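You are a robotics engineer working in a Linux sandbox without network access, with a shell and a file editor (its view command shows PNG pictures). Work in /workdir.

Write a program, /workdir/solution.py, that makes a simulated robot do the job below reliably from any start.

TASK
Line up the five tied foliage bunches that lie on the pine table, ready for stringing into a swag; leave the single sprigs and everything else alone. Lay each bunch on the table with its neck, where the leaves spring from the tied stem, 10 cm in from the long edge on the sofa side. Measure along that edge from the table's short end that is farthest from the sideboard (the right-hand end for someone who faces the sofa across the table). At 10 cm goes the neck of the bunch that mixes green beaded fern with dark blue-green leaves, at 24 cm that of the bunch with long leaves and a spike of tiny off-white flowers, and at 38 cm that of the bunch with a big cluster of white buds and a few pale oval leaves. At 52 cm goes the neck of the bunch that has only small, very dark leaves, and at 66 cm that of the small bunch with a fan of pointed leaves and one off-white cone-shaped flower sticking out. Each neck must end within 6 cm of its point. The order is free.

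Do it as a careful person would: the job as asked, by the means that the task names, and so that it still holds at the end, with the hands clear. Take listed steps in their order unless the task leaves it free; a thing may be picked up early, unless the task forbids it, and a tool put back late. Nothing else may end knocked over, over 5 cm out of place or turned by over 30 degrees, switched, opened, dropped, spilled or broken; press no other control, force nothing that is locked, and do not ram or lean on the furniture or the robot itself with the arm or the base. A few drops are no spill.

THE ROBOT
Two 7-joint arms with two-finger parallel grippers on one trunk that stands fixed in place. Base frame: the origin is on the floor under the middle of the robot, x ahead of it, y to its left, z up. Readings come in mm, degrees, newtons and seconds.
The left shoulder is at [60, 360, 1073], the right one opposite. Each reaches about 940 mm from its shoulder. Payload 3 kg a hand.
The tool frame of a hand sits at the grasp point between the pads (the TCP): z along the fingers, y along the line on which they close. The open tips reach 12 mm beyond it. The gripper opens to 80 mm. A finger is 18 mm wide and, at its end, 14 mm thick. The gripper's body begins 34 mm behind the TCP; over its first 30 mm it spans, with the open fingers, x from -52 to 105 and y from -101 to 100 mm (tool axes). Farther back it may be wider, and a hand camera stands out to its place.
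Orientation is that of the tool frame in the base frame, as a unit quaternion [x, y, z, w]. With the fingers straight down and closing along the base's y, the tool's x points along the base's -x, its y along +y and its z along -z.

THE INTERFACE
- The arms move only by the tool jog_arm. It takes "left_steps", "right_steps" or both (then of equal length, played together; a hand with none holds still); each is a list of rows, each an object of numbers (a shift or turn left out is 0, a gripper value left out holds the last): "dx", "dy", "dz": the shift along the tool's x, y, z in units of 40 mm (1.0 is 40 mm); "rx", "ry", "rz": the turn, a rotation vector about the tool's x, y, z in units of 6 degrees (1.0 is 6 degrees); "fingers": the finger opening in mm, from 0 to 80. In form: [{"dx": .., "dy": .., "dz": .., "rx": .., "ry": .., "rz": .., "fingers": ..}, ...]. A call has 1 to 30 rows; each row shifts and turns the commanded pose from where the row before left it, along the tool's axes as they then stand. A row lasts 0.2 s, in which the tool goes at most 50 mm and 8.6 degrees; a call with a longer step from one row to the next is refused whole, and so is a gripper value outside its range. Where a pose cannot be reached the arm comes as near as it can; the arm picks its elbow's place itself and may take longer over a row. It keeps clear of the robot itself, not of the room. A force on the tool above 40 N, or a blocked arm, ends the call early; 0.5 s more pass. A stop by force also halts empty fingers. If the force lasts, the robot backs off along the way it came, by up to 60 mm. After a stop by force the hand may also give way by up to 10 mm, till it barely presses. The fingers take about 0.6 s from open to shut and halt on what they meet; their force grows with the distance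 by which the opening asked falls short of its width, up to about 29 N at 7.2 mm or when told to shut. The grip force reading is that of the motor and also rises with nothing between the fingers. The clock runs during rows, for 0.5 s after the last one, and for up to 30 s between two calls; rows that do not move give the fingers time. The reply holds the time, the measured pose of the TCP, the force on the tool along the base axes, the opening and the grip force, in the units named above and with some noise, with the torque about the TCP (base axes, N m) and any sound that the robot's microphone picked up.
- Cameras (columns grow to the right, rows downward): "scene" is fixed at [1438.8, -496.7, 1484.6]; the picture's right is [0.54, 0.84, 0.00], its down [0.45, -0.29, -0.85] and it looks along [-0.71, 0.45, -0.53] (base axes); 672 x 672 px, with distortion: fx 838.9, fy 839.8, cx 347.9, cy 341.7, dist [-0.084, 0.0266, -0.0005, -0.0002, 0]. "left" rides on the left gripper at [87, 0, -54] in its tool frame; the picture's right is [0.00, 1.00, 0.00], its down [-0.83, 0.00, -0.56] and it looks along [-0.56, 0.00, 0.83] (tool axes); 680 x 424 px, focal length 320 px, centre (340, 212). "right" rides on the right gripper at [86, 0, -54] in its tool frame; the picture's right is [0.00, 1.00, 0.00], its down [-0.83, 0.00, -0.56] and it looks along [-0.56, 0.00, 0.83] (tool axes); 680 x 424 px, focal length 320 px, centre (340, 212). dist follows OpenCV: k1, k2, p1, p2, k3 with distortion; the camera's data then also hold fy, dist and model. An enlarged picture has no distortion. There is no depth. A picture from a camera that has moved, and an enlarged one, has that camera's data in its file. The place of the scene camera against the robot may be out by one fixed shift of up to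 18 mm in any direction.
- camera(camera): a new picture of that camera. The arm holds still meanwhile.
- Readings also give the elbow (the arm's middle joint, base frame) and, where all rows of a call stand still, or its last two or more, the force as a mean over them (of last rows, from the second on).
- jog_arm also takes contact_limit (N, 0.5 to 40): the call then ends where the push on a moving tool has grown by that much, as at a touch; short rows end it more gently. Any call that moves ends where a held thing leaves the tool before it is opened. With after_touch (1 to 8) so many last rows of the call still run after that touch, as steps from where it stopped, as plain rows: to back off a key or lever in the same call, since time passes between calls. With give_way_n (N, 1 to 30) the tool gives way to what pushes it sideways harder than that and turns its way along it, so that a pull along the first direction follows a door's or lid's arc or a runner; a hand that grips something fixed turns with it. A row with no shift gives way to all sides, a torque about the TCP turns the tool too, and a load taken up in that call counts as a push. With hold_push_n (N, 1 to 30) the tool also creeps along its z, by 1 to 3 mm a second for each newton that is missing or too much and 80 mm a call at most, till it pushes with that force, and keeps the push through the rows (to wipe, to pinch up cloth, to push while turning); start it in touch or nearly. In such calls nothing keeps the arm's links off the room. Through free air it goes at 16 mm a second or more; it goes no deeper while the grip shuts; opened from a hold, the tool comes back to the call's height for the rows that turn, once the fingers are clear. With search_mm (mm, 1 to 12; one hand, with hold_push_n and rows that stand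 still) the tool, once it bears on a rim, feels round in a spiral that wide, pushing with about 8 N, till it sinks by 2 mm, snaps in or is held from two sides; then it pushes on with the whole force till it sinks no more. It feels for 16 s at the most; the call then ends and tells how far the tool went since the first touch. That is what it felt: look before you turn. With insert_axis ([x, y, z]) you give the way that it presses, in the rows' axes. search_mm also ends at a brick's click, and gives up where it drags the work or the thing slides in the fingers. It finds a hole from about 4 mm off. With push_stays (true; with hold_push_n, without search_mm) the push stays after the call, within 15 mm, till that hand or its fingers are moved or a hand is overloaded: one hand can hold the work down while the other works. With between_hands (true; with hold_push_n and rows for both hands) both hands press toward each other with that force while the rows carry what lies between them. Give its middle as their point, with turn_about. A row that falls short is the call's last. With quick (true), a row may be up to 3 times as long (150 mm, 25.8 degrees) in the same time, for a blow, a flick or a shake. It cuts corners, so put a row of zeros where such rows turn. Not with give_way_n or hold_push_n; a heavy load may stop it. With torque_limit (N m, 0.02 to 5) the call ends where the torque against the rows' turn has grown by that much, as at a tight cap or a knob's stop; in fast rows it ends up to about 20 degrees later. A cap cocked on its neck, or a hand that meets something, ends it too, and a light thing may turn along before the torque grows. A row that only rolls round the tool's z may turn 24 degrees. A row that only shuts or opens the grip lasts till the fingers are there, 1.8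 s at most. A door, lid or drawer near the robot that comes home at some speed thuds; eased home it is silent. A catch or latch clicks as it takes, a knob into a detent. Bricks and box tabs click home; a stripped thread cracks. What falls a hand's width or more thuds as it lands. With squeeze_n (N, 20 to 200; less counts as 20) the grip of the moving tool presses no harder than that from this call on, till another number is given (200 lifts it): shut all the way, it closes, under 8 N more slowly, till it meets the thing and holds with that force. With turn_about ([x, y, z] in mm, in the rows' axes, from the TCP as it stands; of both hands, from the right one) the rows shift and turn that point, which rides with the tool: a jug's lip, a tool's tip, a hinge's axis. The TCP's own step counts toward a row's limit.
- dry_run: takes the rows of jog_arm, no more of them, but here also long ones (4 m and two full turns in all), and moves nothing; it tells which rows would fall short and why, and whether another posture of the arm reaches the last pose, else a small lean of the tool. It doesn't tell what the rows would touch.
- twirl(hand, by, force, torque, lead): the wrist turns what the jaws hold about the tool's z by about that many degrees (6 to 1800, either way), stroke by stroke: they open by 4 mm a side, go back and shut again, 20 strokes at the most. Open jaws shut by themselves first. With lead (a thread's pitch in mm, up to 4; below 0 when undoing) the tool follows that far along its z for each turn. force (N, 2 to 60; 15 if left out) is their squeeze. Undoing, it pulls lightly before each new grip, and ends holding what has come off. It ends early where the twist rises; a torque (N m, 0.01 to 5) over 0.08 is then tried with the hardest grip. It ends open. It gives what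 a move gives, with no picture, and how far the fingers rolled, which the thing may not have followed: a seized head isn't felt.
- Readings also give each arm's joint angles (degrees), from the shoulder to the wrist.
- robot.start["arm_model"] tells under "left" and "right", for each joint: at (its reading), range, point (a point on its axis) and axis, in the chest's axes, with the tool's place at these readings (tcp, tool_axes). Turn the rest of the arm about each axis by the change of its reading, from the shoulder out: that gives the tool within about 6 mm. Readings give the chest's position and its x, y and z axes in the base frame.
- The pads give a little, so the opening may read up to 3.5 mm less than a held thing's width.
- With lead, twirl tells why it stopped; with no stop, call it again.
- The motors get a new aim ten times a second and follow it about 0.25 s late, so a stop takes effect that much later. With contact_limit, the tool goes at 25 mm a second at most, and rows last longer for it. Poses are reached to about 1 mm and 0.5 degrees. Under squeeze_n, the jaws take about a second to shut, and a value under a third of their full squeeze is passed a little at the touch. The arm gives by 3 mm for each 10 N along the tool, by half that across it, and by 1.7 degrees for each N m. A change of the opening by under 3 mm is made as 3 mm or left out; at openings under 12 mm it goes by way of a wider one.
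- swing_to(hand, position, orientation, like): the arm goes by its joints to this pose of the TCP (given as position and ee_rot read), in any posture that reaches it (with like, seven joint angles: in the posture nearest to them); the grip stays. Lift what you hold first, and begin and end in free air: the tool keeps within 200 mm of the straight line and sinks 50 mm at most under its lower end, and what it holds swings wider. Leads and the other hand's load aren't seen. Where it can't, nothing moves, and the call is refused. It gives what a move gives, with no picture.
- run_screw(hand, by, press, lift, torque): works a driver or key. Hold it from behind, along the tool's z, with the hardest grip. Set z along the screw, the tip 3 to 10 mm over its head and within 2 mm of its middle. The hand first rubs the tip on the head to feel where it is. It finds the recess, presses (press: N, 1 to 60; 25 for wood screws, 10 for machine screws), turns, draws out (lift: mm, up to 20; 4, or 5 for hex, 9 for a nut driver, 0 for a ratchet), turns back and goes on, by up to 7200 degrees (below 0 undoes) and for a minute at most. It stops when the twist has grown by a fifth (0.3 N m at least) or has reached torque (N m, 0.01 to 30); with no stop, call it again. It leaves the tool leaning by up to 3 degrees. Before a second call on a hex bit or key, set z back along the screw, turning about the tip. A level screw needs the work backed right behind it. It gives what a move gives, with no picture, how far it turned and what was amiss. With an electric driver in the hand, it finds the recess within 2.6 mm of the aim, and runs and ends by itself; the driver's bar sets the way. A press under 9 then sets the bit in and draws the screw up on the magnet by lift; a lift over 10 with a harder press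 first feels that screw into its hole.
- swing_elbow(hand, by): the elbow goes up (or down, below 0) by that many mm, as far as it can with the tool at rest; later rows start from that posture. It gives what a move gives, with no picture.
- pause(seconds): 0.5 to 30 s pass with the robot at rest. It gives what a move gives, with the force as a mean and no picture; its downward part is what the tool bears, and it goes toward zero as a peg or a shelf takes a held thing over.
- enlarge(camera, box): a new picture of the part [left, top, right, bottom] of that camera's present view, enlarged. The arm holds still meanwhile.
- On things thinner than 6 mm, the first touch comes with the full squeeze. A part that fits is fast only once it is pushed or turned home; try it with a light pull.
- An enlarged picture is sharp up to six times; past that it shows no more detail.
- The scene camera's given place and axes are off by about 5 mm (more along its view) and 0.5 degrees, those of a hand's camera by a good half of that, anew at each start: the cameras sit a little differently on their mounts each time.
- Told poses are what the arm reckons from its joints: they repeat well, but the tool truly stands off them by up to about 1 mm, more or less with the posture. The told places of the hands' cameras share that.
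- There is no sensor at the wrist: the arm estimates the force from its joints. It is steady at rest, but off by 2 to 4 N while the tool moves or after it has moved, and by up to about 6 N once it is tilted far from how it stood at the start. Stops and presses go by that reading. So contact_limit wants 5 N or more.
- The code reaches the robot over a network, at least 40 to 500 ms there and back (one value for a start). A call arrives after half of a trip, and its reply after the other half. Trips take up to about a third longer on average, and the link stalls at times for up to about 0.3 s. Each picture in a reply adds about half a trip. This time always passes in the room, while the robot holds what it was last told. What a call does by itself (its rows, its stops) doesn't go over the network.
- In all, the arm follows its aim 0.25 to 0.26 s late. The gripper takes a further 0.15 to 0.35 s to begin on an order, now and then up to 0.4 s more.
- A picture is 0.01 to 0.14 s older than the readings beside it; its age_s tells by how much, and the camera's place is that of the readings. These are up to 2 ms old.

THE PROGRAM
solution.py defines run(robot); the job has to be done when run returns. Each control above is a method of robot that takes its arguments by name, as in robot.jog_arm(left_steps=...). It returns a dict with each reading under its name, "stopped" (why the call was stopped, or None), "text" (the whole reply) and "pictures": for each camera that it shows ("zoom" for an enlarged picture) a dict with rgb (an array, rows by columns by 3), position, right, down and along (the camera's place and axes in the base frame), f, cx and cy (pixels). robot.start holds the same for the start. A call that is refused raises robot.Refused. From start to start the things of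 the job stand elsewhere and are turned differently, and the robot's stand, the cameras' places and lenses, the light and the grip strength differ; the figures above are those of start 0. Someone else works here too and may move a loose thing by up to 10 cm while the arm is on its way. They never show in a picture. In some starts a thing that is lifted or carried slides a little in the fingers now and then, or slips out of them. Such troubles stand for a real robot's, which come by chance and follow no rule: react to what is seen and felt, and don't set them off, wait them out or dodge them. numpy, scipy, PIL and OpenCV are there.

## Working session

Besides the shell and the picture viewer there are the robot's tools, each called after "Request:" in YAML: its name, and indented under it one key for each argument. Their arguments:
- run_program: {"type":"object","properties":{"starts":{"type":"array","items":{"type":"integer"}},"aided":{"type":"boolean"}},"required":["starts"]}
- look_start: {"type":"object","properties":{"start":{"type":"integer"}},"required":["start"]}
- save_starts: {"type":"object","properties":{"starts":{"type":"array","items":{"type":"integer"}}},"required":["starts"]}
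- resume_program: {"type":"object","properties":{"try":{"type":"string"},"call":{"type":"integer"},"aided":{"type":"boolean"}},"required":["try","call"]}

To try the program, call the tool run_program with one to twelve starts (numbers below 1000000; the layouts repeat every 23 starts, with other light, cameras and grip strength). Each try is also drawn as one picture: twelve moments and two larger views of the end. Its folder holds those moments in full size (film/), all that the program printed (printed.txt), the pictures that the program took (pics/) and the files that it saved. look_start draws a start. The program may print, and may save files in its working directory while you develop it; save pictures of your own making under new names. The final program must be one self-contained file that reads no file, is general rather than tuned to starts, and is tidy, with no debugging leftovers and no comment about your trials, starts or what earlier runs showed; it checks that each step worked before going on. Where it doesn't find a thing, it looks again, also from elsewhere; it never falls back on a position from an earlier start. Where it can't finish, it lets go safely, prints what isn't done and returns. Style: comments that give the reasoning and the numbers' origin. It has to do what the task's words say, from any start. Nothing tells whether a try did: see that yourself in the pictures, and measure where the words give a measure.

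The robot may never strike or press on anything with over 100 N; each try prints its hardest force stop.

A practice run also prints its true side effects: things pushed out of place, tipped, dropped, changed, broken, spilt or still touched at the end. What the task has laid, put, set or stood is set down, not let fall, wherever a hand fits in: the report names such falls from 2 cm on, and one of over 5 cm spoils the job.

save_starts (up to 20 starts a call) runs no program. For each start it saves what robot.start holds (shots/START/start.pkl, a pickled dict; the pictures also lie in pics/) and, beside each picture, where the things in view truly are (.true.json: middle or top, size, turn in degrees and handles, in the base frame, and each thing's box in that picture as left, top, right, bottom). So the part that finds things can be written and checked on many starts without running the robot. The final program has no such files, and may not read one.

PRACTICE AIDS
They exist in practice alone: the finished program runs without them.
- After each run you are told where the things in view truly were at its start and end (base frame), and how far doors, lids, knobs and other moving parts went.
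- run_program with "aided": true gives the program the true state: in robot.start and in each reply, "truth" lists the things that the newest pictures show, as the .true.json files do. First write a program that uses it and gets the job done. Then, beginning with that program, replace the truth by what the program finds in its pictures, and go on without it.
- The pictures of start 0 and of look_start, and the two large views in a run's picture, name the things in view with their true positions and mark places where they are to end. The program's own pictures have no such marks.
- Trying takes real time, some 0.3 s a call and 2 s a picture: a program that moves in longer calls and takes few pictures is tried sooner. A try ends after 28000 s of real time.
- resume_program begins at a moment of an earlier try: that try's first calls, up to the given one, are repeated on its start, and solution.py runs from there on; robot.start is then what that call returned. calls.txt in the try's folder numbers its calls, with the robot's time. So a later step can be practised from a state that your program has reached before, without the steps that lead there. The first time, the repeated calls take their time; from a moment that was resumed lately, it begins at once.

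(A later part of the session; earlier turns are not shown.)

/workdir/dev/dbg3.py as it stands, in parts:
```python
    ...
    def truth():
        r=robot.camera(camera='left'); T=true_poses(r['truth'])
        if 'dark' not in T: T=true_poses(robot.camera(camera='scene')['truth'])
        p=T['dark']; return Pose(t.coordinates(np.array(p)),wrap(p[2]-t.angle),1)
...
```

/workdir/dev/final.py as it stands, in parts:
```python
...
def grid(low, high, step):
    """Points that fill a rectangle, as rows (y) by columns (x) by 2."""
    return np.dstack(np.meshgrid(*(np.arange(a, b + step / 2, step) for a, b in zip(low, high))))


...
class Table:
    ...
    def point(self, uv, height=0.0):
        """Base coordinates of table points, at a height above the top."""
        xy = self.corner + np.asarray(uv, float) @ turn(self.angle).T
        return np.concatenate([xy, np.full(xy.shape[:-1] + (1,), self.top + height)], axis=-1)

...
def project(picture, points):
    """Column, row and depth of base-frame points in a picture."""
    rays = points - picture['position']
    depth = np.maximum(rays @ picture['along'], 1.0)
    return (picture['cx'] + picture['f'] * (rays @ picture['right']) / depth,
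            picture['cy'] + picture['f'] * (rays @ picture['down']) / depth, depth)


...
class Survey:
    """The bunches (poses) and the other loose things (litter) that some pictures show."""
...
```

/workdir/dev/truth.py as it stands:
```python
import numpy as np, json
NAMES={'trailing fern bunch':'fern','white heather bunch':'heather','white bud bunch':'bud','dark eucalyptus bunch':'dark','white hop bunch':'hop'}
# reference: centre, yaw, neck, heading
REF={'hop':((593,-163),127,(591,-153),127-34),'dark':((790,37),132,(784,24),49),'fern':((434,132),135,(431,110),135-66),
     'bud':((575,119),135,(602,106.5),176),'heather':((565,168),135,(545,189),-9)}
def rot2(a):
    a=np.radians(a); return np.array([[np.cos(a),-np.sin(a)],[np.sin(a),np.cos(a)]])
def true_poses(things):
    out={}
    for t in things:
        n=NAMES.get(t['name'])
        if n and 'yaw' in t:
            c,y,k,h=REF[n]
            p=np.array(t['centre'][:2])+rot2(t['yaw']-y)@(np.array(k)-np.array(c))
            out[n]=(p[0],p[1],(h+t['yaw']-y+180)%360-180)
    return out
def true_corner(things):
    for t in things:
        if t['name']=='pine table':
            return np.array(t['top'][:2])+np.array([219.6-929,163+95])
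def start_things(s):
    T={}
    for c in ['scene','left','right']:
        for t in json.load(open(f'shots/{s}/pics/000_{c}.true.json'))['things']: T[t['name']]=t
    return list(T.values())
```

View /workdir/runs/034_start2018/film.png

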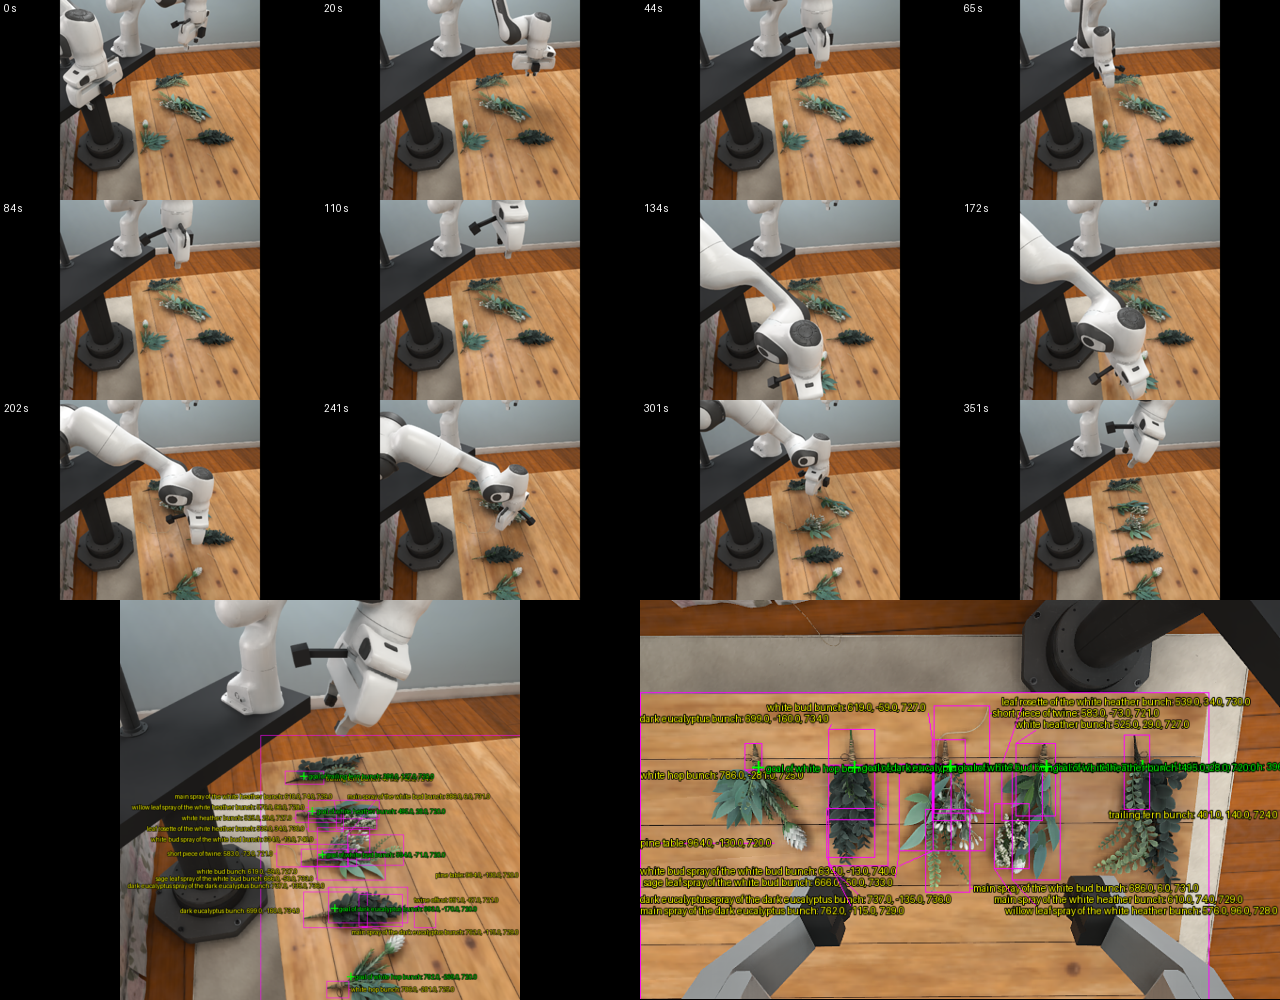

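Request:
run_program:
  starts: [2002,2014,2023,2004,2006,2021]

```text
start 2002: the program ran to its end; ended at 394 s after 249 calls; force stops 0; side effects: none; picture: runs/035_start2002/film.png
truly, at the start (base frame, mm): white hop bunch middle [584.0, -146.0, 725.0], turned 163.0 degrees; pine table top [964.0, -130.0, 720.0], turned 135.0 degrees; dark eucalyptus bunch middle [794.0, 43.0, 734.0], turned 60.0 degrees; white bud bunch middle [610.0, 84.0, 729.0], turned 135.0 degrees; trailing fern bunch middle [469.0, 97.0, 724.0], turned 135.0 degrees; white heather bunch middle [601.0, 133.0, 727.0], turned 135.0 degrees; dark eucalyptus spray of the trailing fern bunch middle [474.0, 173.0, 732.0], turned to 1.3 degrees (shut 0.0, open 30.0); bead fern spray of the trailing fern bunch middle [509.0, 165.0, 728.0], turned to -0.4 degrees (shut 0.0, open 30.0); main spray of the trailing fern bunch middle [528.0, 175.0, 724.0], turned to 1.3 degrees (shut 0.0, open 30.0); sage leaf spray of the white bud bunch middle [574.0, 116.0, 736.0], turned to 0.4 degrees (shut 0.0, open 30.0); main spray of the white bud bunch middle [518.0, 100.0, 731.0], turned to 3.7 degrees (shut 0.0, open 30.0); white hop spray of the white hop bunch middle [505.0, -101.0, 732.0], turned to -0.5 degrees (shut 0.0, open 30.0); white bud spray of the white bud bunch middle [563.0, 67.0, 738.0], turned to -4.8 degrees (shut 0.0, open 30.0); willow leaf spray of the white hop bunch middle [564.0, -90.0, 730.0], turned to -0.3 degrees (shut 0.0, open 30.0); leaf rosette of the white heather bunch middle [614.0, 124.0, 730.0], turned to -0.8 degrees (shut 0.0, open 30.0); main spray of the white hop bunch middle [571.0, -91.0, 725.0], turned to 0.6 degrees (shut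 0.0, open 30.0)
truly, at the end (base frame, mm): white hop bunch middle [791.0, -283.0, 725.0], turned 83.0 degrees; pine table top [964.0, -130.0, 720.0], turned 135.0 degrees; dark eucalyptus bunch middle [707.0, -159.0, 734.0], turned 126.0 degrees; white bud bunch middle [629.0, -61.0, 727.0], turned 6.0 degrees; trailing fern bunch middle [407.0, 141.0, 724.0], turned 119.0 degrees; white heather bunch middle [527.0, 27.0, 727.0], turned -168.0 degrees; white bud spray of the white bud bunch middle [647.0, -15.0, 740.0], turned to -4.8 degrees (shut 0.0, open 30.0); sage leaf spray of the white bud bunch middle [677.0, -54.0, 733.0], turned to -0.6 degrees (shut 0.0, open 30.0); main spray of the white bud bunch middle [700.0, 1.0, 731.0], turned to 1.6 degrees (shut 0.0, open 30.0); short piece of twine middle [584.0, -83.0, 721.0]; leaf rosette of the white heather bunch middle [541.0, 33.0, 730.0], turned to -1.1 degrees (shut 0.0, open 30.0); main spray of the white heather bunch middle [609.0, 77.0, 729.0], turned to -0.3 degrees (shut 0.0, open 30.0); willow leaf spray of the white heather bunch middle [575.0, 97.0, 728.0], turned to -0.2 degrees (shut 0.0, open 30.0); dark eucalyptus spray of the dark eucalyptus bunch middle [745.0, -134.0, 736.0], turned to -2.0 degrees (shut 0.0, open 30.0); main spray of the dark eucalyptus bunch middle [769.0, -113.0, 729.0], turned to -0.0 degrees (shut 0.0, open 30.0); twine offcut middle [851.0, -67.0, 721.0]
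truly, parts that move: dark eucalyptus spray of the trailing fern bunch turns from 0 (shut) to 30 (open) degrees: 1.3 at the start, -2.8 to 1.6 on the way, 1.3 at the end; bead fern spray of the trailing fern bunch turns from 0 (shut) to 30 (open) degrees: -0.4 at the start, -2.9 to 0.7 on the way, -0.4 at the end; main spray of the trailing fern bunch turns from 0 (shut) to 30 (open) degrees: 1.3 at the start, -5 to 3.2 on the way, 1.3 at the end; sage leaf spray of the white bud bunch turns from 0 (shut) to 30 (open) degrees: 0.4 at the start, -0.9 to 1.2 on the way, -0.6 at the end; main spray of the white bud bunch turns from 0 (shut) to 30 (open) degrees: 3.7 at the start, -1 to 3.7 on the way, 1.6 at the end; white hop spray of the white hop bunch turns from 0 (shut) to 30 (open) degrees: -0.5 at the start, -2.3 to -0.5 on the way, -1 at the end; white bud spray of the white bud bunch turns from 0 (shut) to 30 (open) degrees: -4.8 at the start, -4.8 to -3.4 on the way, -4.8 at the end; willow leaf spray of the white hop bunch turns from 0 (shut) to 30 (open) degrees: -0.3 at the start, -2.1 to -0.3 on the way, -0.4 at the end
Carry: cone flower bunch, right arm
Sweep: white bud bunch, right arm
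Carry: white bud bunch, right arm
Carry: fern bunch, right arm
Carry: flower spike bunch, right arm
Carry: dark leaf bunch, left arm
Carry: dark leaf bunch, right arm
Carry: white bud bunch, right arm
  That did not work: stopped in row 4 (right hand): the held thing left the tool; the commanded pose is now the measured one
Carry: white bud bunch, right arm
Done: the neck of the fern bunch is 2 mm from its point
Done: the neck of the flower spike bunch is 2 mm from its point
Done: the neck of the white bud bunch is 9 mm from its point
Done: the neck of the dark leaf bunch is 6 mm from its point
Done: the neck of the cone flower bunch is 8 mm from its point

start 2014: the program ran to its end; ended at 367 s after 231 calls; force stops 0; side effects: none; picture: runs/035_start2014/film.png
truly, at the start (base frame, mm): white hop bunch middle [533.0, -194.0, 725.0], turned 135.0 degrees; pine table top [894.0, -130.0, 720.0], turned 135.0 degrees; dark eucalyptus bunch middle [826.0, 8.0, 734.0], turned -176.0 degrees; white bud bunch middle [539.0, 84.0, 729.0], turned 135.0 degrees; trailing fern bunch middle [398.0, 97.0, 724.0], turned 135.0 degrees; white heather bunch middle [530.0, 133.0, 727.0], turned 135.0 degrees; willow leaf spray of the white hop bunch middle [542.0, -136.0, 730.0], turned to -0.0 degrees (shut 0.0, open 30.0); white hop spray of the white hop bunch middle [484.0, -118.0, 732.0], turned to -1.0 degrees (shut 0.0, open 30.0); main spray of the white hop bunch middle [547.0, -140.0, 724.0], turned to 0.4 degrees (shut 0.0, open 30.0); short piece of twine middle [512.0, -73.0, 721.0]; willow leaf spray of the white heather bunch middle [614.0, 131.0, 728.0], turned to -0.2 degrees (shut 0.0, open 30.0); main spray of the white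 heather bunch middle [617.0, 91.0, 729.0], turned to -0.3 degrees (shut 0.0, open 30.0); leaf rosette of the white heather bunch middle [543.0, 124.0, 730.0], turned to -0.8 degrees (shut 0.0, open 30.0); sage leaf spray of the white bud bunch middle [504.0, 116.0, 736.0], turned to 0.4 degrees (shut 0.0, open 30.0); main spray of the trailing fern bunch middle [458.0, 175.0, 724.0], turned to 1.3 degrees (shut 0.0, open 30.0); white bud spray of the white bud bunch middle [493.0, 67.0, 738.0], turned to -4.8 degrees (shut 0.0, open 30.0)
truly, at the end (base frame, mm): white hop bunch middle [720.0, -292.0, 725.0], turned 82.0 degrees; pine table top [894.0, -130.0, 720.0], turned 135.0 degrees; dark eucalyptus bunch middle [634.0, -172.0, 734.0], turned 125.0 degrees; white bud bunch middle [554.0, -70.0, 727.0], turned 8.0 degrees; trailing fern bunch middle [343.0, 139.0, 724.0], turned 127.0 degrees; white heather bunch middle [459.0, 20.0, 727.0], turned -169.0 degrees; white bud spray of the white bud bunch middle [570.0, -25.0, 740.0], turned to -4.8 degrees (shut 0.0, open 30.0); sage leaf spray of the white bud bunch middle [601.0, -62.0, 733.0], turned to -0.6 degrees (shut 0.0, open 30.0); main spray of the white bud bunch middle [623.0, -7.0, 731.0], turned to 1.6 degrees (shut 0.0, open 30.0); short piece of twine middle [513.0, -77.0, 721.0]; leaf rosette of the white heather bunch middle [473.0, 26.0, 730.0], turned to -1.2 degrees (shut 0.0, open 30.0); main spray of the white heather bunch middle [542.0, 68.0, 729.0], turned to -0.3 degrees (shut 0.0, open 30.0); dark eucalyptus spray of the dark eucalyptus bunch middle [672.0, -147.0, 736.0], turned to -2.0 degrees (shut 0.0, open 30.0); willow leaf spray of the white heather bunch middle [508.0,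 89.0, 728.0], turned to -0.2 degrees (shut 0.0, open 30.0); main spray of the dark eucalyptus bunch middle [697.0, -126.0, 729.0], turned to -0.0 degrees (shut 0.0, open 30.0); twine offcut middle [781.0, -67.0, 721.0]
truly, parts that move: willow leaf spray of the white hop bunch turns from 0 (shut) to 30 (open) degrees: -0 at the start, -2.1 to 0.1 on the way, 0 at the end; white hop spray of the white hop bunch turns from 0 (shut) to 30 (open) degrees: -1 at the start, -2.3 to -0.9 on the way, -0.9 at the end; main spray of the white hop bunch turns from 0 (shut) to 30 (open) degrees: 0.4 at the start, -1.1 to 0.5 on the way, 0.5 at the end; willow leaf spray of the white heather bunch turns from 0 (shut) to 30 (open) degrees: -0.2 at the start, -5.8 to 0.4 on the way, -0.2 at the end; main spray of the white heather bunch turns from 0 (shut) to 30 (open) degrees: -0.3 at the start, -1.9 to 1.6 on the way, -0.3 at the end; leaf rosette of the white heather bunch turns from 0 (shut) to 30 (open) degrees: -0.8 at the start, -2.4 to -0.8 on the way, -1.2 at the end; sage leaf spray of the white bud bunch turns from 0 (shut) to 30 (open) degrees: 0.4 at the start, -0.7 to 1.1 on the way, -0.6 at the end; main spray of the trailing fern bunch turns from 0 (shut) to 30 (open) degrees: 1.3 at the start, -3.6 to 2.4 on the way, 1.1 at the end
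Carry: cone flower bunch, right arm
  That did not work: stopped in row 7 (right hand): the held thing left the tool; the commanded pose is now the measured one
Carry: cone flower bunch, right arm
Sweep: white bud bunch, right arm
Carry: white bud bunch, right arm
Carry: fern bunch, right arm
Sweep: flower spike bunch, right arm
Carry: flower spike bunch, right arm
Drag: dark leaf bunch, left arm
Carry: dark leaf bunch, right arm
Done: the neck of the fern bunch is 9 mm from its point
Done: the neck of the flower spike bunch is 2 mm from its point
Done: the neck of the white bud bunch is 5 mm from its point
Done: the neck of the dark leaf bunch is 6 mm from its point
Done: the neck of the cone flower bunch is 11 mm from its point

start 2023: the program ran to its end; ended at 401 s after 194 calls; force stops 0; side effects: none; picture: runs/035_start2023/film.png
truly, at the start (base frame, mm): white hop bunch middle [569.0, -159.0, 725.0], turned 135.0 degrees; pine table top [929.0, -95.0, 720.0], turned 135.0 degrees; dark eucalyptus bunch middle [855.0, 105.0, 734.0], turned 128.0 degrees; white bud bunch middle [575.0, 119.0, 729.0], turned 135.0 degrees; trailing fern bunch middle [434.0, 132.0, 724.0], turned 135.0 degrees; white heather bunch middle [565.0, 168.0, 727.0], turned 135.0 degrees; dark eucalyptus spray of the trailing fern bunch middle [439.0, 208.0, 732.0], turned to 1.3 degrees (shut 0.0, open 30.0); bead fern spray of the trailing fern bunch middle [474.0, 200.0, 728.0], turned to -0.4 degrees (shut 0.0, open 30.0); main spray of the trailing fern bunch middle [493.0, 211.0, 724.0], turned to 1.3 degrees (shut 0.0, open 30.0); sage leaf spray of the white bud bunch middle [539.0, 151.0, 736.0], turned to 0.4 degrees (shut 0.0, open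 30.0); main spray of the white bud bunch middle [483.0, 135.0, 731.0], turned to 3.7 degrees (shut 0.0, open 30.0); leaf rosette of the white heather bunch middle [578.0, 160.0, 730.0], turned to -0.8 degrees (shut 0.0, open 30.0); white bud spray of the white bud bunch middle [528.0, 103.0, 738.0], turned to -4.8 degrees (shut 0.0, open 30.0); willow leaf spray of the white hop bunch middle [577.0, -100.0, 730.0], turned to -0.0 degrees (shut 0.0, open 30.0); main spray of the white hop bunch middle [583.0, -105.0, 724.0], turned to 0.4 degrees (shut 0.0, open 30.0); white hop spray of the white hop bunch middle [520.0, -83.0, 732.0], turned to -1.0 degrees (shut 0.0, open 30.0)
truly, at the end (base frame, mm): white hop bunch middle [750.0, -253.0, 725.0], turned 81.0 degrees; pine table top [929.0, -95.0, 720.0], turned 135.0 degrees; dark eucalyptus bunch middle [668.0, -131.0, 734.0], turned 126.0 degrees; white bud bunch middle [587.0, -29.0, 727.0], turned 7.0 degrees; trailing fern bunch middle [368.0, 173.0, 724.0], turned 119.0 degrees; white heather bunch middle [488.0, 58.0, 727.0], turned -171.0 degrees; white bud spray of the white bud bunch middle [604.0, 16.0, 740.0], turned to -4.8 degrees (shut 0.0, open 30.0); sage leaf spray of the white bud bunch middle [635.0, -22.0, 733.0], turned to -0.6 degrees (shut 0.0, open 30.0); main spray of the white bud bunch middle [657.0, 33.0, 731.0], turned to 1.6 degrees (shut 0.0, open 30.0); short piece of twine middle [549.0, -41.0, 721.0]; main spray of the white heather bunch middle [573.0, 103.0, 729.0], turned to -0.3 degrees (shut 0.0, open 30.0); leaf rosette of the white heather bunch middle [502.0, 63.0, 730.0], turned to -1.1 degrees (shut 0.0, open 30.0); willow leaf spray of the white heather bunch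 middle [539.0, 125.0, 728.0], turned to -0.2 degrees (shut 0.0, open 30.0); dark eucalyptus spray of the dark eucalyptus bunch middle [706.0, -106.0, 736.0], turned to -2.0 degrees (shut 0.0, open 30.0); main spray of the dark eucalyptus bunch middle [730.0, -85.0, 729.0], turned to -0.0 degrees (shut 0.0, open 30.0); twine offcut middle [816.0, -31.0, 721.0]
truly, parts that move: dark eucalyptus spray of the trailing fern bunch turns from 0 (shut) to 30 (open) degrees: 1.3 at the start, -1.5 to 1.3 on the way, 1.2 at the end; bead fern spray of the trailing fern bunch turns from 0 (shut) to 30 (open) degrees: -0.4 at the start, -2.5 to 0.9 on the way, -0.5 at the end; main spray of the trailing fern bunch turns from 0 (shut) to 30 (open) degrees: 1.3 at the start, -2.9 to 3.9 on the way, 1.1 at the end; sage leaf spray of the white bud bunch turns from 0 (shut) to 30 (open) degrees: 0.4 at the start, -0.7 to 1.1 on the way, -0.6 at the end; main spray of the white bud bunch turns from 0 (shut) to 30 (open) degrees: 3.7 at the start, -0.9 to 3.7 on the way, 1.6 at the end; leaf rosette of the white heather bunch turns from 0 (shut) to 30 (open) degrees: -0.8 at the start, -2.3 to -0.8 on the way, -1.1 at the end; white bud spray of the white bud bunch turns from 0 (shut) to 30 (open) degrees: -4.8 at the start, -4.8 to -3.6 on the way, -4.8 at the end; willow leaf spray of the white hop bunch turns from 0 (shut) to 30 (open) degrees: -0 at the start, -2.1 to 0.1 on the way, 0.1 at the end
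Carry: cone flower bunch, right arm
Sweep: white bud bunch, right arm
Carry: white bud bunch, right arm
Carry: fern bunch, right arm
Carry: flower spike bunch, right arm
Drag: dark leaf bunch, left arm
Carry: dark leaf bunch, left arm
Done: the neck of the fern bunch is 6 mm from its point
Done: the neck of the flower spike bunch is 5 mm from its point
Done: the neck of the white bud bunch is 4 mm from its point
Done: the neck of the dark leaf bunch is 3 mm from its point
Done: the neck of the cone flower bunch is 3 mm from its point

start 2004: the program ran to its end; ended at 336 s after 205 calls; force stops 0; side effects: twine scrap was pushed out of place; picture: runs/035_start2004/film.png
truly, at the start (base frame, mm): white hop bunch middle [687.0, -202.0, 725.0], turned 170.0 degrees; pine table top [1000.0, -165.0, 720.0], turned 135.0 degrees; dark eucalyptus bunch middle [875.0, 52.0, 734.0], turned 76.0 degrees; white bud bunch middle [645.0, 49.0, 729.0], turned 135.0 degrees; trailing fern bunch middle [504.0, 62.0, 724.0], turned 135.0 degrees; white heather bunch middle [636.0, 97.0, 727.0], turned 135.0 degrees; dark eucalyptus spray of the trailing fern bunch middle [510.0, 137.0, 732.0], turned to 1.3 degrees (shut 0.0, open 30.0); bead fern spray of the trailing fern bunch middle [545.0, 130.0, 728.0], turned to -0.4 degrees (shut 0.0, open 30.0); main spray of the trailing fern bunch middle [564.0, 140.0, 724.0], turned to 1.3 degrees (shut 0.0, open 30.0); main spray of the white bud bunch middle [553.0, 65.0, 731.0], turned to 3.7 degrees (shut 0.0, open 30.0); sage leaf spray of the white bud bunch middle [610.0, 80.0, 736.0], turned to 0.4 degrees (shut 0.0, open 30.0); white hop spray of the white hop bunch middle [603.0, -168.0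, 732.0], turned to -0.6 degrees (shut 0.0, open 30.0); white bud spray of the white bud bunch middle [599.0, 32.0, 738.0], turned to -4.8 degrees (shut 0.0, open 30.0); leaf rosette of the white heather bunch middle [649.0, 89.0, 730.0], turned to -0.8 degrees (shut 0.0, open 30.0); willow leaf spray of the white hop bunch middle [661.0, -149.0, 730.0], turned to -0.4 degrees (shut 0.0, open 30.0); main spray of the white hop bunch middle [668.0, -150.0, 725.0], turned to 0.5 degrees (shut 0.0, open 30.0)
truly, at the end (base frame, mm): white hop bunch middle [825.0, -322.0, 725.0], turned 80.0 degrees; pine table top [1000.0, -165.0, 720.0], turned 135.0 degrees; dark eucalyptus bunch middle [740.0, -202.0, 734.0], turned 125.0 degrees; white bud bunch middle [662.0, -100.0, 727.0], turned 8.0 degrees; trailing fern bunch middle [444.0, 105.0, 724.0], turned 119.0 degrees; white heather bunch middle [564.0, -10.0, 727.0], turned -169.0 degrees; white bud spray of the white bud bunch middle [678.0, -54.0, 740.0], turned to -4.7 degrees (shut 0.0, open 30.0); sage leaf spray of the white bud bunch middle [709.0, -92.0, 733.0], turned to -0.6 degrees (shut 0.0, open 30.0); main spray of the white bud bunch middle [731.0, -37.0, 731.0], turned to 1.5 degrees (shut 0.0, open 30.0); short piece of twine middle [619.0, -112.0, 721.0]; leaf rosette of the white heather bunch middle [578.0, -4.0, 730.0], turned to -1.1 degrees (shut 0.0, open 30.0); main spray of the white heather bunch middle [647.0, 38.0, 729.0], turned to -0.3 degrees (shut 0.0, open 30.0); willow leaf spray of the white heather bunch middle [612.0, 59.0, 728.0], turned to -0.2 degrees (shut 0.0, open 30.0); dark eucalyptus spray of the dark eucalyptus bunch middle [779.0, -177.0, 736.0], turned to -2.0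 degrees (shut 0.0, open 30.0); main spray of the dark eucalyptus bunch middle [804.0, -157.0, 729.0], turned to 0.0 degrees (shut 0.0, open 30.0); twine offcut middle [815.0, -191.0, 721.0]
truly, parts that move: dark eucalyptus spray of the trailing fern bunch turns from 0 (shut) to 30 (open) degrees: 1.3 at the start, -0.1 to 1.3 on the way, 1.2 at the end; bead fern spray of the trailing fern bunch turns from 0 (shut) to 30 (open) degrees: -0.4 at the start, -1.9 to -0 on the way, -0.4 at the end; main spray of the trailing fern bunch turns from 0 (shut) to 30 (open) degrees: 1.3 at the start, -2.6 to 2 on the way, 1.2 at the end; main spray of the white bud bunch turns from 0 (shut) to 30 (open) degrees: 3.7 at the start, -0.9 to 3.7 on the way, 1.5 at the end; sage leaf spray of the white bud bunch turns from 0 (shut) to 30 (open) degrees: 0.4 at the start, -0.6 to 1.1 on the way, -0.6 at the end; white hop spray of the white hop bunch turns from 0 (shut) to 30 (open) degrees: -0.6 at the start, -2.3 to -0.6 on the way, -1.3 at the end; white bud spray of the white bud bunch turns from 0 (shut) to 30 (open) degrees: -4.8 at the start, -4.8 to -3.6 on the way, -4.7 at the end; leaf rosette of the white heather bunch turns from 0 (shut) to 30 (open) degrees: -0.8 at the start, -2.2 to -0.8 on the way, -1.1 at the end
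Carry: cone flower bunch, right arm
Sweep: white bud bunch, right arm
Carry: white bud bunch, right arm
Carry: fern bunch, right arm
Carry: flower spike bunch, right arm
Carry: dark leaf bunch, left arm
Carry: dark leaf bunch, right arm
Done: the neck of the fern bunch is 6 mm from its point
Done: the neck of the flower spike bunch is 4 mm from its point
Done: the neck of the white bud bunch is 4 mm from its point
Done: the neck of the dark leaf bunch is 5 mm from its point
Done: the neck of the cone flower bunch is 10 mm from its point

start 2006: the program ran to its end; ended at 250 s after 159 calls; force stops 0; side effects: none; picture: runs/035_start2006/film.png
truly, at the start (base frame, mm): white hop bunch middle [621.0, -204.0, 725.0], turned 144.0 degrees; pine table top [964.0, -130.0, 720.0], turned 135.0 degrees; dark eucalyptus bunch middle [799.0, -7.0, 734.0], turned 135.0 degrees; white bud bunch middle [610.0, 84.0, 729.0], turned 135.0 degrees; trailing fern bunch middle [469.0, 97.0, 724.0], turned 135.0 degrees; white heather bunch middle [601.0, 133.0, 727.0], turned 135.0 degrees; dark eucalyptus spray of the trailing fern bunch middle [474.0, 173.0, 732.0], turned to 1.3 degrees (shut 0.0, open 30.0); bead fern spray of the trailing fern bunch middle [509.0, 165.0, 728.0], turned to -0.4 degrees (shut 0.0, open 30.0); main spray of the trailing fern bunch middle [528.0, 175.0, 724.0], turned to 1.3 degrees (shut 0.0, open 30.0); sage leaf spray of the white bud bunch middle [574.0, 116.0, 736.0], turned to 0.4 degrees (shut 0.0, open 30.0); main spray of the white bud bunch middle [518.0, 100.0, 731.0], turned to 3.7 degrees (shut 0.0, open 30.0); leaf rosette of the white heather bunch middle [614.0, 124.0, 730.0], turned to -0.8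 degrees (shut 0.0, open 30.0); white bud spray of the white bud bunch middle [563.0, 67.0, 738.0], turned to -4.8 degrees (shut 0.0, open 30.0); willow leaf spray of the white heather bunch middle [685.0, 131.0, 728.0], turned to -0.2 degrees (shut 0.0, open 30.0); white hop spray of the white hop bunch middle [561.0, -136.0, 732.0], turned to -1.1 degrees (shut 0.0, open 30.0); main spray of the white heather bunch middle [687.0, 91.0, 729.0], turned to -0.3 degrees (shut 0.0, open 30.0)
truly, at the end (base frame, mm): white hop bunch middle [785.0, -282.0, 725.0], turned 82.0 degrees; pine table top [964.0, -130.0, 720.0], turned 135.0 degrees; dark eucalyptus bunch middle [701.0, -160.0, 734.0], turned 124.0 degrees; white bud bunch middle [623.0, -59.0, 727.0], turned 6.0 degrees; trailing fern bunch middle [404.0, 145.0, 724.0], turned 119.0 degrees; white heather bunch middle [526.0, 30.0, 727.0], turned -170.0 degrees; white bud spray of the white bud bunch middle [640.0, -14.0, 740.0], turned to -4.5 degrees (shut 0.0, open 30.0); sage leaf spray of the white bud bunch middle [670.0, -52.0, 733.0], turned to -0.6 degrees (shut 0.0, open 30.0); main spray of the white bud bunch middle [694.0, 2.0, 731.0], turned to 1.5 degrees (shut 0.0, open 30.0); short piece of twine middle [583.0, -77.0, 721.0]; leaf rosette of the white heather bunch middle [540.0, 35.0, 730.0], turned to -1.2 degrees (shut 0.0, open 30.0); main spray of the white heather bunch middle [610.0, 76.0, 729.0], turned to -0.3 degrees (shut 0.0, open 30.0); willow leaf spray of the white heather bunch middle [576.0, 97.0, 728.0], turned to -0.2 degrees (shut 0.0, open 30.0); dark eucalyptus spray of the dark eucalyptus bunch middle [739.0, -135.0, 736.0], turned to -2.0 degrees (shut 0.0, open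 30.0); main spray of the dark eucalyptus bunch middle [764.0, -115.0, 729.0], turned to -0.0 degrees (shut 0.0, open 30.0); twine offcut middle [851.0, -67.0, 721.0]
truly, parts that move: dark eucalyptus spray of the trailing fern bunch turns from 0 (shut) to 30 (open) degrees: 1.3 at the start, -2.4 to 1.9 on the way, 1.3 at the end; bead fern spray of the trailing fern bunch turns from 0 (shut) to 30 (open) degrees: -0.4 at the start, -2.8 to 0.9 on the way, -0.3 at the end; main spray of the trailing fern bunch turns from 0 (shut) to 30 (open) degrees: 1.3 at the start, -4.5 to 3.6 on the way, 1.4 at the end; sage leaf spray of the white bud bunch turns from 0 (shut) to 30 (open) degrees: 0.4 at the start, -0.8 to 1.1 on the way, -0.6 at the end; main spray of the white bud bunch turns from 0 (shut) to 30 (open) degrees: 3.7 at the start, -0.9 to 3.7 on the way, 1.5 at the end; leaf rosette of the white heather bunch turns from 0 (shut) to 30 (open) degrees: -0.8 at the start, -2.3 to -0.8 on the way, -1.2 at the end; white bud spray of the white bud bunch turns from 0 (shut) to 30 (open) degrees: -4.8 at the start, -4.8 to -3.5 on the way, -4.5 at the end; willow leaf spray of the white heather bunch turns from 0 (shut) to 30 (open) degrees: -0.2 at the start, -5.7 to 0.4 on the way, -0.2 at the end
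Carry: cone flower bunch, right arm
Carry: dark leaf bunch, right arm
Sweep: white bud bunch, right arm
Carry: white bud bunch, right arm
Carry: fern bunch, right arm
Carry: flower spike bunch, right arm
Done: the neck of the fern bunch is 5 mm from its point
Done: the neck of the flower spike bunch is 2 mm from its point
Done: the neck of the white bud bunch is 4 mm from its point
Done: the neck of the dark leaf bunch is 2 mm from its point
Done: the neck of the cone flower bunch is 5 mm from its point

start 2021: the program ran to its end; ended at 341 s after 205 calls; force stops 1, the hardest at 40 N; side effects: none; picture: runs/035_start2021/film.png
truly, at the start (base frame, mm): white hop bunch middle [582.0, -158.0, 725.0], turned 151.0 degrees; pine table top [964.0, -130.0, 720.0], turned 135.0 degrees; dark eucalyptus bunch middle [819.0, 62.0, 734.0], turned 120.0 degrees; white bud bunch middle [610.0, 84.0, 729.0], turned 136.0 degrees; trailing fern bunch middle [432.0, 53.0, 724.0], turned 160.0 degrees; white heather bunch middle [601.0, 133.0, 727.0], turned 135.0 degrees; leaf rosette of the white heather bunch middle [614.0, 124.0, 730.0], turned to -0.8 degrees (shut 0.0, open 30.0); sage leaf spray of the white bud bunch middle [574.0, 116.0, 736.0], turned to -0.3 degrees (shut 0.0, open 30.0); willow leaf spray of the white heather bunch middle [685.0, 131.0, 728.0], turned to -0.2 degrees (shut 0.0, open 30.0); main spray of the white heather bunch middle [687.0, 91.0, 729.0], turned to -0.3 degrees (shut 0.0, open 30.0); white bud spray of the white bud bunch middle [564.0, 67.0, 739.0], turned to -4.7 degrees (shut 0.0, open 30.0); main spray of the white bud bunch middle [518.0, 99.0, 729.0], turned to 1.7 degrees (shut 0.0,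 open 30.0); willow leaf spray of the white hop bunch middle [574.0, -99.0, 730.0], turned to -0.4 degrees (shut 0.0, open 30.0); main spray of the white hop bunch middle [581.0, -102.0, 725.0], turned to 0.6 degrees (shut 0.0, open 30.0); white hop spray of the white hop bunch middle [514.0, -98.0, 732.0], turned to -0.7 degrees (shut 0.0, open 30.0); short piece of twine middle [583.0, -73.0, 721.0]
truly, at the end (base frame, mm): white hop bunch middle [794.0, -278.0, 725.0], turned 82.0 degrees; pine table top [964.0, -130.0, 720.0], turned 135.0 degrees; dark eucalyptus bunch middle [707.0, -159.0, 734.0], turned 125.0 degrees; white bud bunch middle [628.0, -55.0, 727.0], turned 9.0 degrees; trailing fern bunch middle [413.0, 144.0, 724.0], turned 109.0 degrees; white heather bunch middle [530.0, 29.0, 727.0], turned -172.0 degrees; white bud spray of the white bud bunch middle [643.0, -9.0, 740.0], turned to -4.6 degrees (shut 0.0, open 30.0); sage leaf spray of the white bud bunch middle [675.0, -46.0, 733.0], turned to -0.6 degrees (shut 0.0, open 30.0); main spray of the white bud bunch middle [695.0, 9.0, 731.0], turned to 1.6 degrees (shut 0.0, open 30.0); short piece of twine middle [581.0, -75.0, 721.0]; leaf rosette of the white heather bunch middle [545.0, 35.0, 730.0], turned to -1.2 degrees (shut 0.0, open 30.0); main spray of the white heather bunch middle [616.0, 74.0, 729.0], turned to -0.3 degrees (shut 0.0, open 30.0); willow leaf spray of the white heather bunch middle [582.0, 96.0, 728.0], turned to -0.2 degrees (shut 0.0, open 30.0); dark eucalyptus spray of the dark eucalyptus bunch middle [745.0, -134.0, 736.0], turned to -2.0 degrees (shut 0.0, open 30.0); main spray of the dark eucalyptus bunch middle [770.0, -114.0, 729.0], turned to -0.0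 degrees (shut 0.0, open 30.0); twine offcut middle [851.0, -67.0, 721.0]
truly, parts that move: leaf rosette of the white heather bunch turns from 0 (shut) to 30 (open) degrees: -0.8 at the start, -1.6 to -0.8 on the way, -1.2 at the end; sage leaf spray of the white bud bunch turns from 0 (shut) to 30 (open) degrees: -0.3 at the start, -0.8 to 0.2 on the way, -0.6 at the end; willow leaf spray of the white heather bunch turns from 0 (shut) to 30 (open) degrees: -0.2 at the start, -5.8 to -0.2 on the way, -0.2 at the end; main spray of the white heather bunch turns from 0 (shut) to 30 (open) degrees: -0.3 at the start, -1.8 to -0.3 on the way, -0.3 at the end; white bud spray of the white bud bunch turns from 0 (shut) to 30 (open) degrees: -4.7 at the start, -4.7 to -3.8 on the way, -4.6 at the end; main spray of the white bud bunch turns from 0 (shut) to 30 (open) degrees: 1.7 at the start, -7.1 to 1.7 on the way, 1.6 at the end; willow leaf spray of the white hop bunch turns from 0 (shut) to 30 (open) degrees: -0.4 at the start, -2.1 to -0.4 on the way, -0.4 at the end; main spray of the white hop bunch turns from 0 (shut) to 30 (open) degrees: 0.6 at the start, -1.1 to 0.6 on the way, 0.2 at the end
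Carry: cone flower bunch, right arm
Sweep: white bud bunch, right arm
Carry: white bud bunch, right arm
Carry: flower spike bunch, right arm
Carry: fern bunch, right arm
Carry: dark leaf bunch, left arm
Carry: dark leaf bunch, right arm
Done: the neck of the fern bunch is 2 mm from its point
Done: the neck of the flower spike bunch is 2 mm from its point
Done: the neck of the white bud bunch is 4 mm from its point
Done: the neck of the dark leaf bunch is 5 mm from its point
Done: the neck of the cone flower bunch is 10 mm from its point
```

```bash
cd /workdir; ls runs/035_start2004/pics/*.png | sed 's/.*\///' | tr '\n' ' '; cat > dev/t17.py <<'EOF'
"""rectified surveys of an unaided run: t17.py run first count [u0 v0 w h]"""
import sys,glob,json,pickle,numpy as np
exec(open('dev/final.py').read()); exec(open('dev/truth.py').read())
d=sys.argv[1]; s=int(d.split('start')[-1])%23
t=Table(true_corner(start_things(s)),-45,720)
def load(f):
    j=json.load(open(f[:-4]+'.json')); p={k:np.array(v) if isinstance(v,list) else v for k,v in j.items()}; p['rgb']=cv2.imread(f)[:,:,::-1]; return p
Z=sorted(glob.glob(d+'/pics/*zoom.png')); ims=[]; lit=np.empty((0,2)); a,n=int(sys.argv[2]),int(sys.argv[3]); box=np.array(list(map(int,sys.argv[4:8])) or [280,0,460,500])
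print(len(Z)//4,'surveys')
for i in range(max(0,a-1),min(a+n,len(Z)//4)):
    pics=[load(f) for f in Z[4*i:4*i+4]]; sv=Survey(t,pics,lit); lit=sv.litter
    if i<a: continue
    k=box[2]/450; lo=box[:2]; uv=grid(lo,lo+box[2:],k); out=np.zeros(uv.shape[:2]+(3,),np.uint8)
    for q in pics:
        c,r_,_=project(q,t.point(uv,5)); h,w=q['rgb'].shape[:2]; ok=(c>1)&(c<w-1)&(r_>1)&(r_<h-1)
        out[ok]=cv2.remap(np.ascontiguousarray(q['rgb']),c.astype(np.float32),r_.astype(np.float32),1)[ok]
    for x in lit: cv2.circle(out,tuple(map(int,(x-lo)/k)),0,(255,0,0),-1)
    print(i,Z[4*i][-12:],len(lit),{b.name[:4]:(p.neck.round().tolist(),round(p.heading)) for b,p in sv.poses.items()})
    ims.append(out[::-1,:,::-1])
while len(ims)%3: ims.append(0*ims[0])
cv2.imwrite('dev/v.png',np.vstack([np.hstack(ims[i:i+3]) for i in range(0,len(ims),3)]))
EOF
python3 dev/t17.py runs/035_start2004 6 6
```

```text
000_left.png 000_right.png 000_scene.png 003_left.png 006_left.png 009_zoom.png 010_zoom.png 013_zoom.png 014_zoom.png 026_right.png 031_zoom.png 032_zoom.png 035_zoom.png 036_zoom.png 041_right.png 059_zoom.png 060_zoom.png 063_zoom.png 064_zoom.png 077_zoom.png 078_zoom.png 080_zoom.png 081_zoom.png 088_right.png 106_zoom.png 107_zoom.png 109_zoom.png 110_zoom.png 115_right.png 132_zoom.png 133_zoom.png 135_zoom.png 136_zoom.png 141_right.png 158_zoom.png 159_zoom.png 161_zoom.png 162_zoom.png 173_left.png 177_zoom.png 178_zoom.png 181_zoom.png 182_zoom.png 189_left.png 208_zoom.png 209_zoom.png 211_zoom.png 212_zoom.png 219_right.png 235_zoom.png 236_zoom.png 238_zoom.png 239_zoom.png 10 surveys
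6 158_zoom.png 80 {'fern': ([119.0, 91.0], 96), 'flow': ([256.0, 91.0], 92), 'cone': ([662.0, 93.0], 89), 'whit': ([394.0, 94.0], 94), 'dark': ([435.0, 367.0], 37)}
7 177_zoom.png 73 {'fern': ([111.0, 96.0], 97), 'flow': ([251.0, 96.0], 92), 'dark': ([432.0, 372.0], 37), 'cone': ([662.0, 95.0], 89), 'whit': ([389.0, 98.0], 93)}
8 208_zoom.png 45 {'fern': ([111.0, 96.0], 97), 'flow': ([251.0, 96.0], 92), 'dark': ([467.0, 99.0], 41), 'cone': ([662.0, 95.0], 89), 'whit': ([389.0, 98.0], 93)}
9 235_zoom.png 61 {'fern': ([119.0, 91.0], 96), 'flow': ([256.0, 91.0], 92), 'dark': ([528.0, 91.0], 86), 'cone': ([661.0, 93.0], 88), 'whit': ([394.0, 96.0], 93)}
```

View /workdir/dev/v.png

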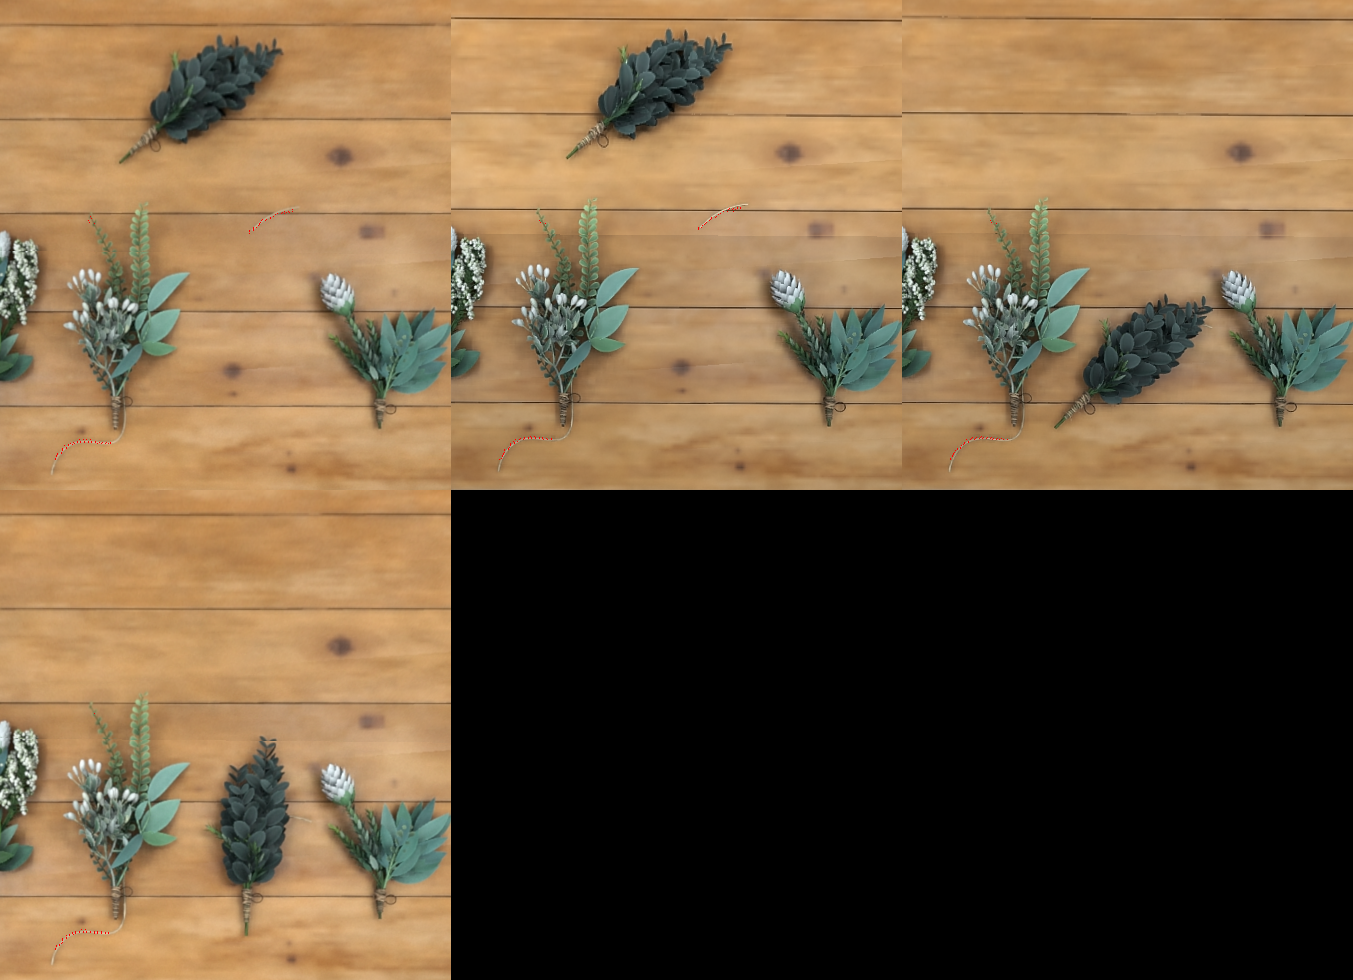

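```bash
cd /workdir && python3 dev/t17.py runs/035_start2002 7 6 200 0 540 500; cp dev/v.png dev/a.png; sed -n 160,215p runs/035_start2004/calls.txt | tr '\n' ';'; python3 - <<'EOF'
import json
j=json.load(open('/workdir/shots/3/pics/000_scene.true.json'))
for t in j['things']:
    if 'dark' in t['name'] or 'twine' in t['name']: print(t)
EOF
```

```text
12 surveys
7 180_zoom.png 122 {'fern': ([106.0, 94.0], 98), 'flow': ([246.0, 96.0], 92), 'whit': ([389.0, 103.0], 85), 'cone': ([665.0, 100.0], 92), 'dark': ([431.0, 313.0], 22)}
8 206_zoom.png 118 {'fern': ([106.0, 94.0], 98), 'flow': ([246.0, 96.0], 92), 'whit': ([389.0, 103.0], 85), 'cone': ([665.0, 100.0], 92), 'dark': ([305.0, 336.0], 85)}
9 236_zoom.png 125 {'fern': ([111.0, 94.0], 98), 'flow': ([248.0, 96.0], 92), 'whit': ([360.0, 119.0], 60), 'cone': ([665.0, 98.0], 92), 'dark': ([528.0, 101.0], 88)}
10 260_zoom.png 128 {'fern': ([111.0, 94.0], 98), 'flow': ([248.0, 96.0], 92), 'whit': ([352.0, 116.0], 61), 'cone': ([665.0, 98.0], 92), 'dark': ([525.0, 101.0], 86)}
11 285_zoom.png 161 {'fern': ([111.0, 94.0], 98), 'flow': ([248.0, 96.0], 92), 'cone': ([665.0, 98.0], 92), 'whit': ([392.0, 103.0], 92), 'dark': ([525.0, 101.0], 86)}
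160 261.8 s jog_arm;161 262.6 s jog_arm;162 268.4 s jog_arm;163 269.2 s jog_arm;164 270.4 s jog_arm;165 271.7 s jog_arm;166 273.3 s jog_arm;167 276.1 s jog_arm;168 279.2 s jog_arm;169 280.4 s jog_arm;170 281.4 s jog_arm;171 282.6 s jog_arm;172 283.6 s jog_arm;173 285.0 s jog_arm;174 290.6 s jog_arm;175 292.8 s jog_arm;176 292.9 s enlarge;177 293.0 s enlarge;178 294.7 s jog_arm;179 294.8 s enlarge;180 295.0 s enlarge;181 298.4 s jog_arm;182 302.9 s jog_arm;183 305.4 s jog_arm;184 307.7 s jog_arm;185 309.1 s jog_arm;186 309.1 s camera;187 311.5 s jog_arm;188 312.4 s jog_arm;189 317.8 s jog_arm;190 318.6 s jog_arm;191 319.8 s jog_arm;192 321.0 s jog_arm;193 322.6 s jog_arm;194 324.6 s jog_arm;195 327.6 s jog_arm;196 328.6 s jog_arm;197 329.6 s jog_arm;198 330.8 s jog_arm;199 331.8 s jog_arm;200 334.0 s jog_arm;201 334.1 s enlarge;202 334.3 s enlarge;203 335.7 s jog_arm;204 335.8 s enlarge;205 336.0 s enlarge;{'name': 'dark eucalyptus bunch', 'centre': [875.0, 52.0, 734.0], 'size': [71.0, 125.0, 28.0], 'yaw': 76.0, 'tilt': 0, 'foot_top_z': [720.0, 748.0], 'box': [465, 363, 550, 420]}
{'name': 'dark eucalyptus spray of the trailing fern bunch', 'centre': [510.0, 137.0, 732.0], 'moves': 'turns', 'axis': [0.99, -0.16, 0.01], 'pivot': [502.0, 39.0, 725.0], 'now': 1.3, 'shut_open': [0.0, 30.0], 'box': [272, 211, 364, 290]}
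```

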